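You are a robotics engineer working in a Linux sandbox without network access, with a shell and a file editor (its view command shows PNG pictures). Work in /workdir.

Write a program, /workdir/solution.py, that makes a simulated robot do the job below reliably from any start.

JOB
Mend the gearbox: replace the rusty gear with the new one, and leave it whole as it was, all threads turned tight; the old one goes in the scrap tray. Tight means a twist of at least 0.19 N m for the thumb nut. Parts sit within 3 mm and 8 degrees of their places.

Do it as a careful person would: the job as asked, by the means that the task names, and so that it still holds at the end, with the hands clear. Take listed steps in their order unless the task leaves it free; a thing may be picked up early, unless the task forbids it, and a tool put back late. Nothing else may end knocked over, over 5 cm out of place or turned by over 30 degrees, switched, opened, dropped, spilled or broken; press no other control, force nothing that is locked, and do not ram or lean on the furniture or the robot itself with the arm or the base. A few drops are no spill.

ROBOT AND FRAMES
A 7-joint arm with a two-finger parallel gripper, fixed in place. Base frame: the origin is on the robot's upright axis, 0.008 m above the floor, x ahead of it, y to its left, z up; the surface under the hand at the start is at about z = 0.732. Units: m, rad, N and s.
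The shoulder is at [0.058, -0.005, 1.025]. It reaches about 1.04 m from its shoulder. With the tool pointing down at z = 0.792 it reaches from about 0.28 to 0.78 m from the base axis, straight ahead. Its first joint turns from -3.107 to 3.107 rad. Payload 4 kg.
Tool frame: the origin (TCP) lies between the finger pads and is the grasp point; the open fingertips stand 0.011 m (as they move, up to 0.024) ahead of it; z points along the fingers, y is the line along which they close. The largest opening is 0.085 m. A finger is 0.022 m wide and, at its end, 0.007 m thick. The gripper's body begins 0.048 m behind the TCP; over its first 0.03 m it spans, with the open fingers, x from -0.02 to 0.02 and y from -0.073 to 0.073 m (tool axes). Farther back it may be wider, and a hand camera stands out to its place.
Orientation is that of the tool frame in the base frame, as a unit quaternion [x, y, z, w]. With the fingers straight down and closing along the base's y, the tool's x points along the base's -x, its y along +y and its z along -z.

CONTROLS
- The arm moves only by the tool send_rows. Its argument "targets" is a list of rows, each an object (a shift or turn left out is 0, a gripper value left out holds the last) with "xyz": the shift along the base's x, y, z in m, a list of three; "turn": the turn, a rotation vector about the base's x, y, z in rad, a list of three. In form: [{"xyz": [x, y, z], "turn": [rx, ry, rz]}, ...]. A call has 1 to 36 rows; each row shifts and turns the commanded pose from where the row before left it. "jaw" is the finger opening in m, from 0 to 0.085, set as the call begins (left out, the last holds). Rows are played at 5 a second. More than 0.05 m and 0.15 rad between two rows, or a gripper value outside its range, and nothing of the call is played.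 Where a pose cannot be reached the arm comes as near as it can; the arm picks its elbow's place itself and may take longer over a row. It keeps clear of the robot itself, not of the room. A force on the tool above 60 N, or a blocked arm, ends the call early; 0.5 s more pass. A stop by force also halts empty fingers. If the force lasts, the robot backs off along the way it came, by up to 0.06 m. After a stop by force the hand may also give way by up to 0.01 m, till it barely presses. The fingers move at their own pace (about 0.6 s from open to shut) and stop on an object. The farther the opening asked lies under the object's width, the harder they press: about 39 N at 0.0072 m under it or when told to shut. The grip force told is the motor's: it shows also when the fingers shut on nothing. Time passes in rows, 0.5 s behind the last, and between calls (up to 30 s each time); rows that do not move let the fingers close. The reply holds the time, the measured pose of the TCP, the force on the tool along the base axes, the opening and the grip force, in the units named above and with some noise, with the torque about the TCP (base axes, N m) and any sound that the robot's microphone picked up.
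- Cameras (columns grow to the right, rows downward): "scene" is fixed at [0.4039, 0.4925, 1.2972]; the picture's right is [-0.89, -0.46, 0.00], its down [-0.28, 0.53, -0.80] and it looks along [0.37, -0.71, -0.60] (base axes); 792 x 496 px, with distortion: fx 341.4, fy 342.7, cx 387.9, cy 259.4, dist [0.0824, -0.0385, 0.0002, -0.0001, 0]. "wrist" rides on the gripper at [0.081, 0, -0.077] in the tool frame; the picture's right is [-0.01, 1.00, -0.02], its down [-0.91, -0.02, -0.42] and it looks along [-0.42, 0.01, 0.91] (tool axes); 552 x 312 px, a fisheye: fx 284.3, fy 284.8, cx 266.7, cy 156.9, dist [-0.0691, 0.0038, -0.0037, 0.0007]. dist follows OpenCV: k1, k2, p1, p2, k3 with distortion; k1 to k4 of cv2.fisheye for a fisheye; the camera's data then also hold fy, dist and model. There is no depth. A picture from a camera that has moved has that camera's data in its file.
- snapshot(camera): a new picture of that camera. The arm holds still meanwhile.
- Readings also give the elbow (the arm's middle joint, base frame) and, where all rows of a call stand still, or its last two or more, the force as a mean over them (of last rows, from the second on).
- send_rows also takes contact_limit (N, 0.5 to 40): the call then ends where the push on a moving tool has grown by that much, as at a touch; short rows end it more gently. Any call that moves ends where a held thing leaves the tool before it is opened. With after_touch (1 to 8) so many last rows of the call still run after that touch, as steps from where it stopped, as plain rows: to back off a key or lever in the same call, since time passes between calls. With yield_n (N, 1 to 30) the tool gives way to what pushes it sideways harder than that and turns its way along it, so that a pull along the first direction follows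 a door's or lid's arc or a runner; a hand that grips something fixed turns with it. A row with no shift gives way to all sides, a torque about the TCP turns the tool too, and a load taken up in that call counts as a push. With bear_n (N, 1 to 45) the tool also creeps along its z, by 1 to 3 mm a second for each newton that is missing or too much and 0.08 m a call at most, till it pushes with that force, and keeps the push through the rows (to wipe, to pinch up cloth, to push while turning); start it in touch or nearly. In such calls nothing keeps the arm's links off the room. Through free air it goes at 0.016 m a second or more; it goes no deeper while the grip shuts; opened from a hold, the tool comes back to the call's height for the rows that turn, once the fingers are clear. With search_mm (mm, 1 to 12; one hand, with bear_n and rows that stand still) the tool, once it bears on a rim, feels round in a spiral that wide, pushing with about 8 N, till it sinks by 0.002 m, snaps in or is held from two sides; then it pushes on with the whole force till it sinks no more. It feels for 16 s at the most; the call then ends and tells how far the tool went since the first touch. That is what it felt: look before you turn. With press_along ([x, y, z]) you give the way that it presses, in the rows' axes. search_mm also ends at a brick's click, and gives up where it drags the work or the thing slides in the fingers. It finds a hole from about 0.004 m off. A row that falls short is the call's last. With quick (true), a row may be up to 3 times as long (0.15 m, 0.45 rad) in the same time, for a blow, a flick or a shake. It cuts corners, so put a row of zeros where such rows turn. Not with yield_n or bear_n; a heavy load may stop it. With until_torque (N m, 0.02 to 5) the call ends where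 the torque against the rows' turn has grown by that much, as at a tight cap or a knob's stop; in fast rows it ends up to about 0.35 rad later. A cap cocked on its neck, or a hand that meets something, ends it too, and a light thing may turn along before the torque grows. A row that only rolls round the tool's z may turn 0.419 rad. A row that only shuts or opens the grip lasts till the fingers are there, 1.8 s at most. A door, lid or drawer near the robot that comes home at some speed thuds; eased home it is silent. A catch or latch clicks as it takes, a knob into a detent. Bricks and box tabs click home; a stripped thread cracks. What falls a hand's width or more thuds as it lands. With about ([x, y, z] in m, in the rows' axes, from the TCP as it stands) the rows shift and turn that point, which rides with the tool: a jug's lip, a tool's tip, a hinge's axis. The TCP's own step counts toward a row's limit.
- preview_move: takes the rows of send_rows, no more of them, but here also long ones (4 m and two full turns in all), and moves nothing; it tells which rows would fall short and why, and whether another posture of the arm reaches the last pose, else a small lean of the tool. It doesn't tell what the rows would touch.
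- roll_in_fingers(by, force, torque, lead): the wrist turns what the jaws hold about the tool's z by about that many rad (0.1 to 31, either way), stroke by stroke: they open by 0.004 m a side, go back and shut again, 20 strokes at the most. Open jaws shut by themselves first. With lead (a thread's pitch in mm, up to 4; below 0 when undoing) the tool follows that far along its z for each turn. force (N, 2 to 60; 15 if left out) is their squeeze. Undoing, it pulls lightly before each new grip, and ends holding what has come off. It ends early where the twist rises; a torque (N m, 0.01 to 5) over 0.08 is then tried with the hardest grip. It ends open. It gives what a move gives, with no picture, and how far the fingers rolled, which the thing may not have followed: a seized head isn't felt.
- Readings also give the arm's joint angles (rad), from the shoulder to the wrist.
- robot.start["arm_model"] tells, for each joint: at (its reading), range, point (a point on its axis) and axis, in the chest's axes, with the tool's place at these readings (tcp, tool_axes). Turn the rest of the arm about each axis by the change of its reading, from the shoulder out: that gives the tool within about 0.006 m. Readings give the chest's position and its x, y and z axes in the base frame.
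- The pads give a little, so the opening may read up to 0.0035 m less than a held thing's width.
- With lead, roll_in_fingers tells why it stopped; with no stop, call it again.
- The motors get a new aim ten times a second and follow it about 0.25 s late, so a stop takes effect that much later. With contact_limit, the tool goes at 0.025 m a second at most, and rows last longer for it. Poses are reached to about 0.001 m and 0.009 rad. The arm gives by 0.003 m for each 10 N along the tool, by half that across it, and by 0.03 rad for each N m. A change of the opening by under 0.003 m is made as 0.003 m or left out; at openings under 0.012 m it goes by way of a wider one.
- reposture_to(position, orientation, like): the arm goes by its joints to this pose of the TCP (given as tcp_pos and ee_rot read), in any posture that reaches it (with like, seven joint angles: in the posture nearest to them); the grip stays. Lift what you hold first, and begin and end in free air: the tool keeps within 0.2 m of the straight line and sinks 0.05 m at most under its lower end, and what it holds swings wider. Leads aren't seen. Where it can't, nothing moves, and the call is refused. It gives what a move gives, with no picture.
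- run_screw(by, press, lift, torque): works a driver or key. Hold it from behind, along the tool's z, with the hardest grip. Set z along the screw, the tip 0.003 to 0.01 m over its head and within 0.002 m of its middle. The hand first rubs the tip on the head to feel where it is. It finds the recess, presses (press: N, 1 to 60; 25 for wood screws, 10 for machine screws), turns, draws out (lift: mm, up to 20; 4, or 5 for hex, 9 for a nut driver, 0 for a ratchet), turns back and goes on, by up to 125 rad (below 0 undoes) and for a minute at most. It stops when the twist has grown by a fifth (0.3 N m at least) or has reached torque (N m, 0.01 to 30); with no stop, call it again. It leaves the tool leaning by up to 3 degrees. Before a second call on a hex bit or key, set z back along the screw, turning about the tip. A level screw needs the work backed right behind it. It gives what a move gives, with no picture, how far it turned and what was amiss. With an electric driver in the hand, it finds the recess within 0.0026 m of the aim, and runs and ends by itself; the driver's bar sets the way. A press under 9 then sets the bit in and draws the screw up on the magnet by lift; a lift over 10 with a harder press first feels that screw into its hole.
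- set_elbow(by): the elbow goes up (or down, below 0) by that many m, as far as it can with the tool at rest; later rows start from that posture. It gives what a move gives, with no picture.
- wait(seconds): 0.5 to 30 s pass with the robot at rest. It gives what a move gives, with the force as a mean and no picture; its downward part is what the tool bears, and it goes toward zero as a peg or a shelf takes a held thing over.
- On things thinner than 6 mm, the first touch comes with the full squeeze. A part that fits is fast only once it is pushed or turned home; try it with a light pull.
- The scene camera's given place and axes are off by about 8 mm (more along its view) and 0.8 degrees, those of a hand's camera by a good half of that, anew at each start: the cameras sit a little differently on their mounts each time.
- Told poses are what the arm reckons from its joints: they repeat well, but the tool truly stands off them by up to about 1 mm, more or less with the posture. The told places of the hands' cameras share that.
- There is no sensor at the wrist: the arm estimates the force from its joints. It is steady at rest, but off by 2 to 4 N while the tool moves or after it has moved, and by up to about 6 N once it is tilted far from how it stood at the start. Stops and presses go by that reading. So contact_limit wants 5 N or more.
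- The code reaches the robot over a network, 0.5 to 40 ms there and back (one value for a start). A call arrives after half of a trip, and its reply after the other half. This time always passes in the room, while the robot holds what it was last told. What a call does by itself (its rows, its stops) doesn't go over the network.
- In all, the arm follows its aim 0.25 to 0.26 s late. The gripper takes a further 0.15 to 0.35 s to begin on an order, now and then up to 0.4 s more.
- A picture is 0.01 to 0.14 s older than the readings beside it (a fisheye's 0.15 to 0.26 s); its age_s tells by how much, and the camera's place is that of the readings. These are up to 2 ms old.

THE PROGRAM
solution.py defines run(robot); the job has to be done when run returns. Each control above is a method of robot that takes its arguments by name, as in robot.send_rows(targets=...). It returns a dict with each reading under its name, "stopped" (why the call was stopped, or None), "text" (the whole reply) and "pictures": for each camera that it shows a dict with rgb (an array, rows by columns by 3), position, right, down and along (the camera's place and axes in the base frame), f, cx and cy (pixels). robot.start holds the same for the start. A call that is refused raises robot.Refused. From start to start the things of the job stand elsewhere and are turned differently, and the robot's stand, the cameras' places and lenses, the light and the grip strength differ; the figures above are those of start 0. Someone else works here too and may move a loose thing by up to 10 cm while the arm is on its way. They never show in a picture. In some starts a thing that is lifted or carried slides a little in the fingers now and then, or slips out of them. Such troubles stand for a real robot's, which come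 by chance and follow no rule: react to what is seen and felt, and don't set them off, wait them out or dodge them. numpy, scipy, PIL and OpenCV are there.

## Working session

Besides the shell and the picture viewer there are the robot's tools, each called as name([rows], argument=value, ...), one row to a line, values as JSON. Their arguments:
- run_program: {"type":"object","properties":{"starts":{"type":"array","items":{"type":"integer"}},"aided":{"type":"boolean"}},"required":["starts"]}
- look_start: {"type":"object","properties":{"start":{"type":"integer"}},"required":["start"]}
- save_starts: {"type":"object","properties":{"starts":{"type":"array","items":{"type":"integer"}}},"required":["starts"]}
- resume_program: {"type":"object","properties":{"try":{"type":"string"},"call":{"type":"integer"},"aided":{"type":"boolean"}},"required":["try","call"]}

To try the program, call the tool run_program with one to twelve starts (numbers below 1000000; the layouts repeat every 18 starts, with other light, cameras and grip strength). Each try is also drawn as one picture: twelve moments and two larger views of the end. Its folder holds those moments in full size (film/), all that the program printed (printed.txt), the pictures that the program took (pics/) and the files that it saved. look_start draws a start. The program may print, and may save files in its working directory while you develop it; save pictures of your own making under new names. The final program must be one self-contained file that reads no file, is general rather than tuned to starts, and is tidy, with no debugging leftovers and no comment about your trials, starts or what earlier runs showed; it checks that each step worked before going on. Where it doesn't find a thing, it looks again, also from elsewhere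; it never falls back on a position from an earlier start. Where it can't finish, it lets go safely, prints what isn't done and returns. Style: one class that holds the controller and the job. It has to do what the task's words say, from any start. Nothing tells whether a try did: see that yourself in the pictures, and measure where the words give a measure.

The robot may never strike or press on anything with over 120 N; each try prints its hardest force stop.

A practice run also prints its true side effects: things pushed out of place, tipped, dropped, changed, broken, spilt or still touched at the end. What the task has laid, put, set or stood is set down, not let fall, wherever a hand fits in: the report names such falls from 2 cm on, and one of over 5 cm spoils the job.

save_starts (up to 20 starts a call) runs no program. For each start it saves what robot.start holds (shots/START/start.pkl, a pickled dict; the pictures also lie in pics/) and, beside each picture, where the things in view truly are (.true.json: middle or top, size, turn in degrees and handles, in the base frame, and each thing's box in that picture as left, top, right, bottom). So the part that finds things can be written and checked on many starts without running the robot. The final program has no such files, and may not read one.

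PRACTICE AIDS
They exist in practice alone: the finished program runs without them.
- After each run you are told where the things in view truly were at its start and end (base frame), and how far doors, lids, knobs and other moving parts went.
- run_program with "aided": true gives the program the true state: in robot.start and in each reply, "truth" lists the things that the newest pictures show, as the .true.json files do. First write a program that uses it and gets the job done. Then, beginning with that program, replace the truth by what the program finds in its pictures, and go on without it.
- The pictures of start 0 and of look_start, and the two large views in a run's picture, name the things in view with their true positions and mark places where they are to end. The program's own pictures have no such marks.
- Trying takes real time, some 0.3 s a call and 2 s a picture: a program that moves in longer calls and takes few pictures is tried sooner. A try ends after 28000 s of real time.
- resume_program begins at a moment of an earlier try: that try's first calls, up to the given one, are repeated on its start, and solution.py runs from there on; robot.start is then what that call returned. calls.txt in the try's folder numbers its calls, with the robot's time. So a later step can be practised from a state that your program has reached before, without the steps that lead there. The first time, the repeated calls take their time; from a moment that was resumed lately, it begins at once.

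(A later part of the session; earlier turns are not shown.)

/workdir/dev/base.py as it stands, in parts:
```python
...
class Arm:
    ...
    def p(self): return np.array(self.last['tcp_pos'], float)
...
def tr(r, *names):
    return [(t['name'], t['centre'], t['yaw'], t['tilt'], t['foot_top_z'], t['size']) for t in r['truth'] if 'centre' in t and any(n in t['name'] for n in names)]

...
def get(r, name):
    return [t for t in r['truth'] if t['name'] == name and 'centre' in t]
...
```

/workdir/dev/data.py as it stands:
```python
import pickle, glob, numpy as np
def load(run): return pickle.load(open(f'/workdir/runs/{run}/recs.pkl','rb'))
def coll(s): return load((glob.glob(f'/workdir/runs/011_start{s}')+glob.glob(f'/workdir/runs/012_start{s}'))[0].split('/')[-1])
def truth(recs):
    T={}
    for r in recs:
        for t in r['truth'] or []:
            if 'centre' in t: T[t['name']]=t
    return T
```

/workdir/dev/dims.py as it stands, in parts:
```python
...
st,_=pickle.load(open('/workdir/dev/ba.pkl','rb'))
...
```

View /workdir/pics/a.png

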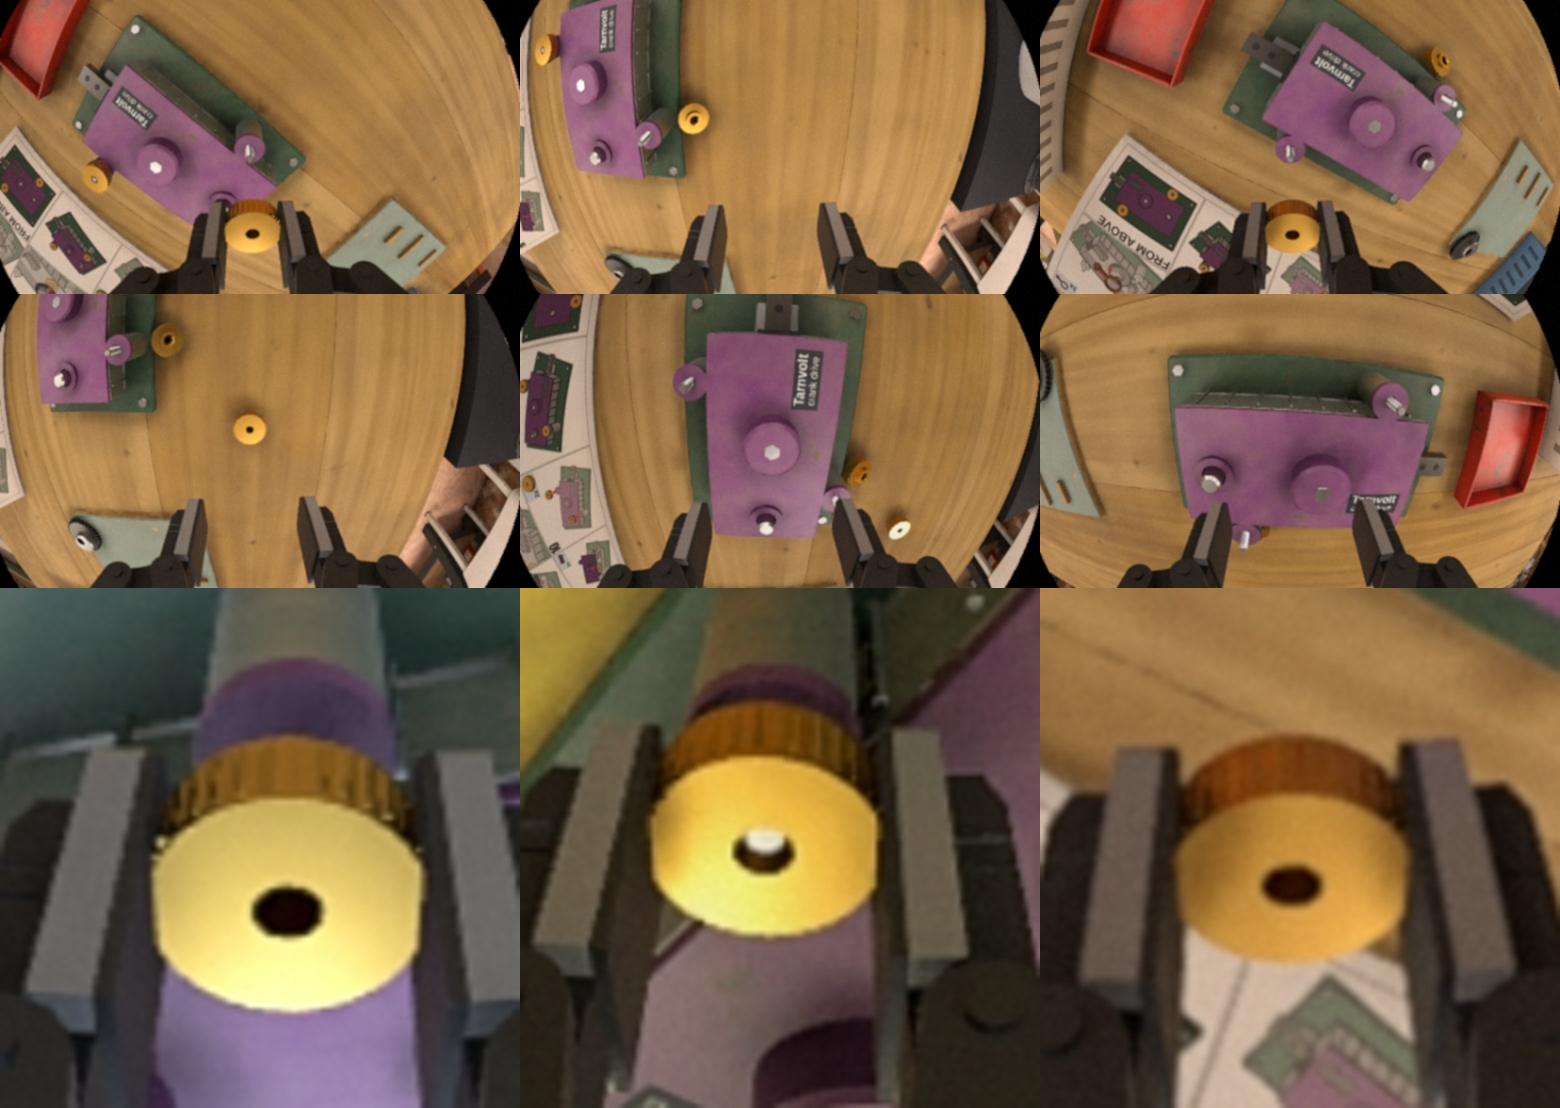

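```bash
cd /workdir/dev; cat > d3.py <<'E'
from dims import *
S=np.array([.058,-.005,1.025])
def rect_d(p,t):
    q=rz(math.radians(t['yaw']))[:2,:2].T@(np.array(p[:2])-t['centre'][:2]); return np.linalg.norm(np.maximum(abs(q)-np.array(t['size'][:2])/2,0))
for s in range(18):
    recs=coll(s); T=truth(recs); c=st[s]; R=rz(c[3])
    w=lambda p:np.linalg.norm(np.array(p)+[0,0,.314]-S)
    nuts=[c[:3]+R@[k*.04,k*.05,.09] for k in(-1,1)]
    g=T['gear']; tr=T['scrap tray']; B=[]
    for r in recs:
        for t in r['truth'] or []:
            if 'basket' in t['name'] and t not in B: B.append(t)
    L=T['gearbox leaflet']
    az=math.atan2(c[1],c[0]-.06)
    print(s,'nutW',[round(w(n),3) for n in nuts],'j7',round((c[3]-math.pi-az+math.pi)%(2*math.pi)-math.pi,2),'gearW',round(w(np.array(g['centre'])+[0,0,.025]),3),'trayW',round(w(np.array(tr['centre'])+[0,0,.025]),3),
      'gear-bask',round(min(rect_d(g['centre'],b) for b in B),3),'gear-leaf',round(rect_d(g['centre'],L),3),'gear-case',round(rect_d(g['centre'],T['gear case']),3),'nut-leaf',round(min(rect_d(n,L) for n in nuts),3),'tray-bask',round(min(rect_d(tr['centre'],b) for b in B),3),'tray-leaf',round(rect_d(tr['centre'],L),3))
print(load('009_start4')[0].keys())
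E
python3 d3.py; grep -h -o "stopped[^|]*" ../runs/0*/printed.txt | sort | uniq -c | sort -rn | head; grep -h "commanded" ../runs/0*/printed.txt | sed 's/.*\] tz=[^ ]* w=[^ ]* g=[^ ]*//' | cut -c1-220 | sort | uniq -c | sort -rn | head
```

```text
0 nutW [np.float64(0.476), np.float64(0.558)] j7 1.41 gearW 0.666 trayW 0.525 gear-bask 0.233 gear-leaf 0.127 gear-case 0.169 nut-leaf 0.104 tray-bask 0.096 tray-leaf 0.128
1 nutW [np.float64(0.637), np.float64(0.604)] j7 0.42 gearW 0.69 trayW 0.666 gear-bask 0.213 gear-leaf 0.163 gear-case 0.174 nut-leaf 0.168 tray-bask 0.116 tray-leaf 0.172
2 nutW [np.float64(0.598), np.float64(0.716)] j7 1.9 gearW 0.774 trayW 0.794 gear-bask 0.245 gear-leaf 0.108 gear-case 0.134 nut-leaf 0.156 tray-bask 0.685 tray-leaf 0.143
3 nutW [np.float64(0.61), np.float64(0.732)] j7 2.01 gearW 0.687 trayW 0.709 gear-bask 0.247 gear-leaf 0.163 gear-case 0.079 nut-leaf 0.064 tray-bask 0.667 tray-leaf 0.099
4 nutW [np.float64(0.502), np.float64(0.571)] j7 1.26 gearW 0.708 trayW 0.583 gear-bask 0.183 gear-leaf 0.205 gear-case 0.102 nut-leaf 0.194 tray-bask 0.107 tray-leaf 0.185
5 nutW [np.float64(0.585), np.float64(0.7)] j7 1.84 gearW 0.841 trayW 0.669 gear-bask 0.133 gear-leaf 0.166 gear-case 0.186 nut-leaf 0.153 tray-bask 0.108 tray-leaf 0.177
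6 nutW [np.float64(0.574), np.float64(0.672)] j7 1.59 gearW 0.717 trayW 0.694 gear-bask 0.245 gear-leaf 0.172 gear-case 0.098 nut-leaf 0.189 tray-bask 0.677 tray-leaf 0.197
7 nutW [np.float64(0.517), np.float64(0.622)] j7 1.69 gearW 0.762 trayW 0.679 gear-bask 0.228 gear-leaf 0.061 gear-case 0.184 nut-leaf 0.153 tray-bask 0.686 tray-leaf 0.138
8 nutW [np.float64(0.615), np.float64(0.621)] j7 0.72 gearW 0.784 trayW 0.722 gear-bask 0.212 gear-leaf 0.104 gear-case 0.163 nut-leaf 0.183 tray-bask 0.684 tray-leaf 0.105
9 nutW [np.float64(0.498), np.float64(0.622)] j7 2.41 gearW 0.708 trayW 0.623 gear-bask 0.188 gear-leaf 0.15 gear-case 0.188 nut-leaf 0.149 tray-bask 0.687 tray-leaf 0.215
10 nutW [np.float64(0.484), np.float64(0.561)] j7 1.36 gearW 0.63 trayW 0.637 gear-bask 0.243 gear-leaf 0.166 gear-case 0.123 nut-leaf 0.188 tray-bask 0.125 tray-leaf 0.14
11 nutW [np.float64(0.615), np.float64(0.672)] j7 1.15 gearW 0.763 trayW 0.64 gear-bask 0.238 gear-leaf 0.122 gear-case 0.133 nut-leaf 0.111 tray-bask 0.087 tray-leaf 0.141
12 nutW [np.float64(0.705), np.float64(0.649)] j7 0.22 gearW 0.818 trayW 0.707 gear-bask 0.185 gear-leaf 0.114 gear-case 0.125 nut-leaf 0.172 tray-bask 0.697 tray-leaf 0.162
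13 nutW [np.float64(0.559), np.float64(0.548)] j7 0.59 gearW 0.808 trayW 0.665 gear-bask 0.127 gear-leaf 0.247 gear-case 0.229 nut-leaf 0.251 tray-bask 0.107 tray-leaf 0.098
14 nutW [np.float64(0.531), np.float64(0.482)] j7 0.28 gearW 0.722 trayW 0.648 gear-bask 0.218 gear-leaf 0.062 gear-case 0.175 nut-leaf 0.223 tray-bask 0.126 tray-leaf 0.127
15 nutW [np.float64(0.551), np.float64(0.616)] j7 1.23 gearW 0.808 trayW 0.718 gear-bask 0.17 gear-leaf 0.114 gear-case 0.193 nut-leaf 0.264 tray-bask 0.697 tray-leaf 0.231
16 nutW [np.float64(0.642), np.float64(0.694)] j7 1.11 gearW 0.805 trayW 0.62 gear-bask 0.152 gear-leaf 0.082 gear-case 0.183 nut-leaf 0.103 tray-bask 0.093 tray-leaf 0.223
17 nutW [np.float64(0.583), np.float64(0.709)] j7 2.25 gearW 0.764 trayW 0.711 gear-bask 0.221 gear-leaf 0.153 gear-case 0.159 nut-leaf 0.137 tray-bask 0.706 tray-leaf 0.213
dict_keys(['tag', 'pic', 'truth', 't', 'tcp_pos', 'ee_rot', 'grip_width', 'joint angles'])
      4 stopped in row 7: the force on the tool changed by as much as was asked; the commanded pose now lies on the row's line, as far along as the tool got
      3 stopped: it has come off its thread and is still held
      2 stopped', 'text', 't', 'tcp_pos', 'ee_rot', 'contact_force', 'wrist_torque', 'grip_width', 'grasp_force', 'joint angles', 'elbow', "joints allow a turn about the tool's z of", 'chest position', 'chest axes', 'truth', 'pictures']) t: 2.9
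      2 stopped in row 8: the force on the tool changed by as much as was asked; the commanded pose now lies on the row's line, as far along as the tool got
      2 stopped in row 8: the force on the tool changed by as much as was asked; the commanded pos [('connecting rod', [0.558, 0.037, 0.763], -94.0, 0)]
      1 stopped: the jaws are shut, and hold nothing
      1 stopped: the held thing left the tool; the commanded pose is now the measured one
      1 stopped', 'text', 'taken', 'truth', 'pictures']) taken [{'name': 'gear case', 'centre': [0.559, 0.04, 0.763], 'size': [0.2, 0.13, 0.061], 'yaw': -94.0, 'tilt': 0, 'foot_top_z': [0.732, 0.793]}, {'name': 'gear', 'centre': [0.644, 0.304, 0.75], 'size': [0.055, 0.056, 0.018], 'yaw': 126.0, 'tilt': 0, 'foot_top_z': [0.741, 0.759]}, {'name': 'drive pinion', 'centre': [0.563, 0.097, 0.772], 'size': [0.024, 0.024, 0.041], 'yaw': -94.0, 'tilt': 0, 'foot_top_z': [0.751, 0.792]}, {'name': 'drive slider', 'centre': [0.554, -0.025, 0.76], 'size': [0.086, 0.016, 0.022], 'yaw': -94.0, 'tilt': 0, 'foot_top_z': [0.748, 0.771]}, {'name': 'gear case cover', 'centre': [0.559, 0.045, 0.784], 'size': [0.148, 0.122, 0.019], 'yaw': -94.0, 'tilt': 0, 'foot_top_z': [0.774, 0.793]}, {'name': 'thumb nut', 'centre': [0.512, 0.084, 0.786], 'size': [0.026, 0.026, 0.015], 'yaw': -94.0, 'tilt': 0, 'foot_top_z': [0.778, 0.793]}, {'name': 'thumb nut', 'centre': [0.605, -0.003, 0.786], 'size': [0.026, 0.026, 0.015], 'yaw': -94.0, 'tilt': 0, 'foot_top_z': [0.778, 0.793]}, {'name': 'scrap tray', 'top': [0.555, -0.165, 0.736], 'size': [0.1, 0.1], 'yaw': -88.0}, {'name': 'gearbox leaflet', 'centre': [0.817, 0.033, 0.865], 'size': [0.42, 0.193, 0.265], 'yaw': -101.0, 'tilt': 0, 'foot_top_z': [0.732, 0.998]}, {'name': 'scrap tray', 'centre': [0.555, -0.165, 0.745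], 'size': [0.11, 0.11, 0.025], 'yaw': -88.0, 'tilt': 0, 'foot_top_z': [0.732, 0.757]}, {'name': 'gear board', 'centre': [0.56, 0.378, 0.741], 'size': [0.22, 0.18, 0.017], 'yaw': -88.0, 'tilt': 0, 'foot_top_z': [0.732, 0.749]}]
      1 stopped', 'text', 't', 'tcp_pos', 'ee_rot', 'contact_force', 'mean force', 'wrist_torque', 'grip_width', 'grasp_force', 'joint angles', 'elbow', 'chest position', 'chest axes', 'fingers rolled', 'strokes', 'truth', 'pictures']
      1 stopped in row 9: the force on the tool changed by as much as was asked; the commanded pose now lies on the row's line, as far along as the tool got
      2   stopped in row 8: the force on the tool changed by as much as was asked; the commanded pos [('connecting rod', [0.558, 0.037, 0.763], -94.0, 0)]
      1 t: 571.6 | tcp_pos: [0.5589, 0.0514, 0.8024] | ee_rot: [0.728, 0.685, 0.011, 0.002] | contact_force: [0.4, 0.0, 0.1] | grip_width: 0.0301 | grasp_force: 38.7 | joint angles: [-0.421, 0.946, -0.913, 1.634, 0.864, 0.988, 0
      1 t: 512.4 | tcp_pos: [0.4013, -0.1004, 0.7622] | ee_rot: [-0.681, 0.732, -0.001, -0.001] | contact_force: [-1.4, -0.9, -0.3] | grip_width: 0.0331 | grasp_force: 38.6 | joint angles: [-0.391, 0.634, -0.143, 2.157, 0.251, 0
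      1 t: 492.5 | tcp_pos: [0.4203, 0.1602, 0.7579] | ee_rot: [0.709, -0.705, 0.0, 0.0] | contact_force: [-0.6, -0.4, 0.2] | grip_width: 0.0252 | grasp_force: 39.3 | joint angles: [0.281, 0.689, -0.188, 2.032, 0.279, 0.445, -2.
      1 t: 230.4 | tcp_pos: [0.4206, 0.1597, 0.7564] | ee_rot: [-0.706, 0.708, 0.001, -0.002] | contact_force: [-0.6, -1.4, 1.0] | grip_width: 0.0 | grasp_force: 31.4 | joint angles: [-0.33, 1.613, -1.714, 2.004, 1.545, 1.719, 3
      1 t: 227.0 | tcp_pos: [0.4196, 0.1, 0.7567] | ee_rot: [0.708, -0.707, 0.001, -0.001] | contact_force: [-1.7, -1.6, 1.1] | grip_width: 0.0 | grasp_force: 30.8 | joint angles: [0.41, 0.658, 0.195, 2.115, -0.314, 0.393, -1.53
      1 t: 219.6 | tcp_pos: [0.4579, 0.099, 0.855] | ee_rot: [0.6, 0.8, -0.002, 0.003] | contact_force: [-1.0, -1.4, -0.4] | grip_width: 0.0 | grasp_force: 31.5 | joint angles: [-0.276, 0.628, -0.77, 1.892, 0.579, 0.859, 1.061] 
      1 0.085 before [-1.2, -1.1, 0.2] [0.4193, 0.0001, 0.767] t: 7.7 | tcp_pos: [0.4193, -0.0002, 0.7434] | ee_rot: [-0.707, 0.708, 0.0, 0.0] | contact_force: [-1.7, -0.6, 1.3] | wrist_torque: [0.2, -0.26, 0.01] | grip_width: 0
      1 0.056 before [-0.5, -1.2, -0.5] [0.4201, 0.0006, 0.7672] t: 13.5 | tcp_pos: [0.4206, 0.0005, 0.7526] | ee_rot: [-0.706, 0.708, 0.001, -0.003] | contact_force: [-0.4, -0.5, 0.6] | wrist_torque: [0.31, -0.11, -0.15] | grip
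      1 0.036 before [-1.4, -0.7, -1.0] [0.4194, 0.0003, 0.7666] t: 19.0 | tcp_pos: [0.4197, 0.0004, 0.7558] | ee_rot: [0.71, -0.705, 0.0, -0.001] | contact_force: [-1.2, -0.4, 1.1] | wrist_torque: [0.1, 0.04, -0.01] | grip_widt
```

save_starts(starts=[21,39,57,75,20,38,1011,5007])

```text
shots/21: start.pkl, pics/000_scene.true.json, pics/000_wrist.true.json
shots/39: start.pkl, pics/000_scene.true.json, pics/000_wrist.true.json
shots/57: start.pkl, pics/000_scene.true.json, pics/000_wrist.true.json
shots/75: start.pkl, pics/000_scene.true.json, pics/000_wrist.true.json
shots/20: start.pkl, pics/000_scene.true.json, pics/000_wrist.true.json
shots/38: start.pkl, pics/000_scene.true.json, pics/000_wrist.true.json
shots/1011: start.pkl, pics/000_scene.true.json, pics/000_wrist.true.json
shots/5007: start.pkl, pics/000_scene.true.json, pics/000_wrist.true.json
```

```bash
cd /workdir; python3 - <<'E'
import pickle,numpy as np,glob,json
s=pickle.load(open('shots/3/start.pkl','rb')); m=s['arm_model']; print(m)
E
```

```text
{'at': [0.11694, 0.32062, -0.5407, 1.37706, 0.16336, 1.48702, 2.49058], 'range': [[-3.05433, 3.05433], [-2.19911, 2.19911], [-3.05433, 3.05433], [0.03491, 2.53073], [-3.05433, 3.05433], [-2.04204, 2.04204], [-3.05433, 3.05433]], 'point': [[0.06, 0.0, -0.1284], [0.0606, -0.0053, 0.0], [0.1272, -0.0039, 0.1997], [0.1894, 0.0089, 0.4003], [0.3512, 0.1394, 0.3842], [0.4352, 0.2033, 0.3754], [0.4353, 0.2036, 0.208]], 'axis': [[0.0, 0.0, 1.0], [-0.1166, 0.9932, 0.0], [-0.3131, -0.0368, -0.949], [-0.5851, 0.7945, 0.1623], [-0.7943, -0.6019, 0.0826], [-0.6039, 0.7971, 0.0002], [-0.0008, -0.0009, 1.0]], 'slides': [False, False, False, False, False, False, False], 'tcp': [0.4354, 0.2037, 0.0659], 'tool_axes': [[-1.0, 0.0025, -0.0008], [0.0025, 1.0, 0.0009], [0.0008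, 0.0009, -1.0]]}
```

```bash
cd /workdir; python3 - <<'E'
import pickle,numpy as np,glob,json
from scipy.spatial.transform import Rotation as Rot
for s in (3,21,39,57,75,1011,5007,2,20,38):
    T={}
    for f in glob.glob(f'shots/{s}/pics/*.true.json'):
        j=json.load(open(f)); j=j if isinstance(j,list) else j.get('things',j.get('truth'))
        for t in j:
            if 'centre' in t: T[t['name']]=t
    print(s,[(n,T[n]['centre'],T[n]['yaw']) for n in('gear case','gear','scrap tray') if n in T])
m=pickle.load(open('shots/3/start.pkl','rb'))['arm_model']
def fk(q):
    P=np.array(m['point']); A=np.array(m['axis']); tcp=np.array(m['tcp']); Z=np.array(m['tool_axes'])
    for i in range(7):
        R=Rot.from_rotvec(A[i]*(q[i]-m['at'][i])).as_matrix(); p=P[i].copy()
        P[i+1:]=(P[i+1:]-p)@R.T+p; A[i+1:]=A[i+1:]@R.T; tcp=R@(tcp-p)+p; Z=Z@R.T
    return P,tcp,Z
for j4 in (0.035,0.2,0.3,0.4,0.5,0.6):
    P,tcp,Z=fk([0,1.3,0,j4,0,1.6,0]); print(j4,np.linalg.norm(P[5]-P[1]).round(4),np.linalg.norm(tcp-P[5]).round(4),P[1],P[5].round(3))
E
```

```text
3 [('gear case', [0.706, 0.119, 0.768], -54.0), ('gear', [0.665, 0.309, 0.756], 149.0)]
21 [('gear case', [0.706, 0.119, 0.768], -54.0), ('gear', [0.665, 0.309, 0.756], 149.0)]
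39 [('gear case', [0.706, 0.119, 0.768], -54.0), ('gear', [0.665, 0.309, 0.756], 149.0)]
57 [('gear case', [0.706, 0.119, 0.768], -54.0), ('gear', [0.665, 0.309, 0.756], 149.0), ('scrap tray', [0.757, -0.103, 0.75], -71.0)]
75 [('gear case', [0.706, 0.119, 0.768], -54.0), ('gear', [0.665, 0.309, 0.756], 149.0), ('scrap tray', [0.757, -0.103, 0.75], -71.0)]
1011 [('gear case', [0.706, 0.119, 0.768], -54.0), ('gear', [0.665, 0.309, 0.756], 149.0), ('scrap tray', [0.757, -0.103, 0.75], -71.0)]
5007 [('gear case', [0.706, 0.119, 0.768], -54.0), ('gear', [0.665, 0.309, 0.756], 149.0)]
2 [('gear case', [0.694, 0.112, 0.762], -61.0), ('gear', [0.738, 0.36, 0.75], 97.0)]
20 [('gear case', [0.694, 0.112, 0.762], -61.0), ('gear', [0.738, 0.36, 0.75], 97.0), ('scrap tray', [0.847, -0.072, 0.744], -121.0)]
38 [('gear case', [0.694, 0.112, 0.762], -61.0), ('gear', [0.738, 0.36, 0.75], 97.0)]
0.035 0.735 0.3095 [ 0.05997753 -0.00533381  0.        ] [0.771 0.001 0.186]
0.2 0.7315 0.3095 [ 0.05997753 -0.00533381  0.        ] [0.779 0.001 0.135]
0.3 0.727 0.3095 [ 0.05997753 -0.00533381  0.        ] [0.78  0.001 0.103]
0.4 0.7207 0.3095 [ 0.05997753 -0.00533381  0.        ] [0.777 0.001 0.072]
0.5 0.7127 0.3095 [ 0.05997753 -0.00533381  0.        ] [0.771 0.001 0.041]
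0.6 0.703 0.3095 [ 0.05997753 -0.00533381  0.        ] [0.763 0.001 0.011]
```

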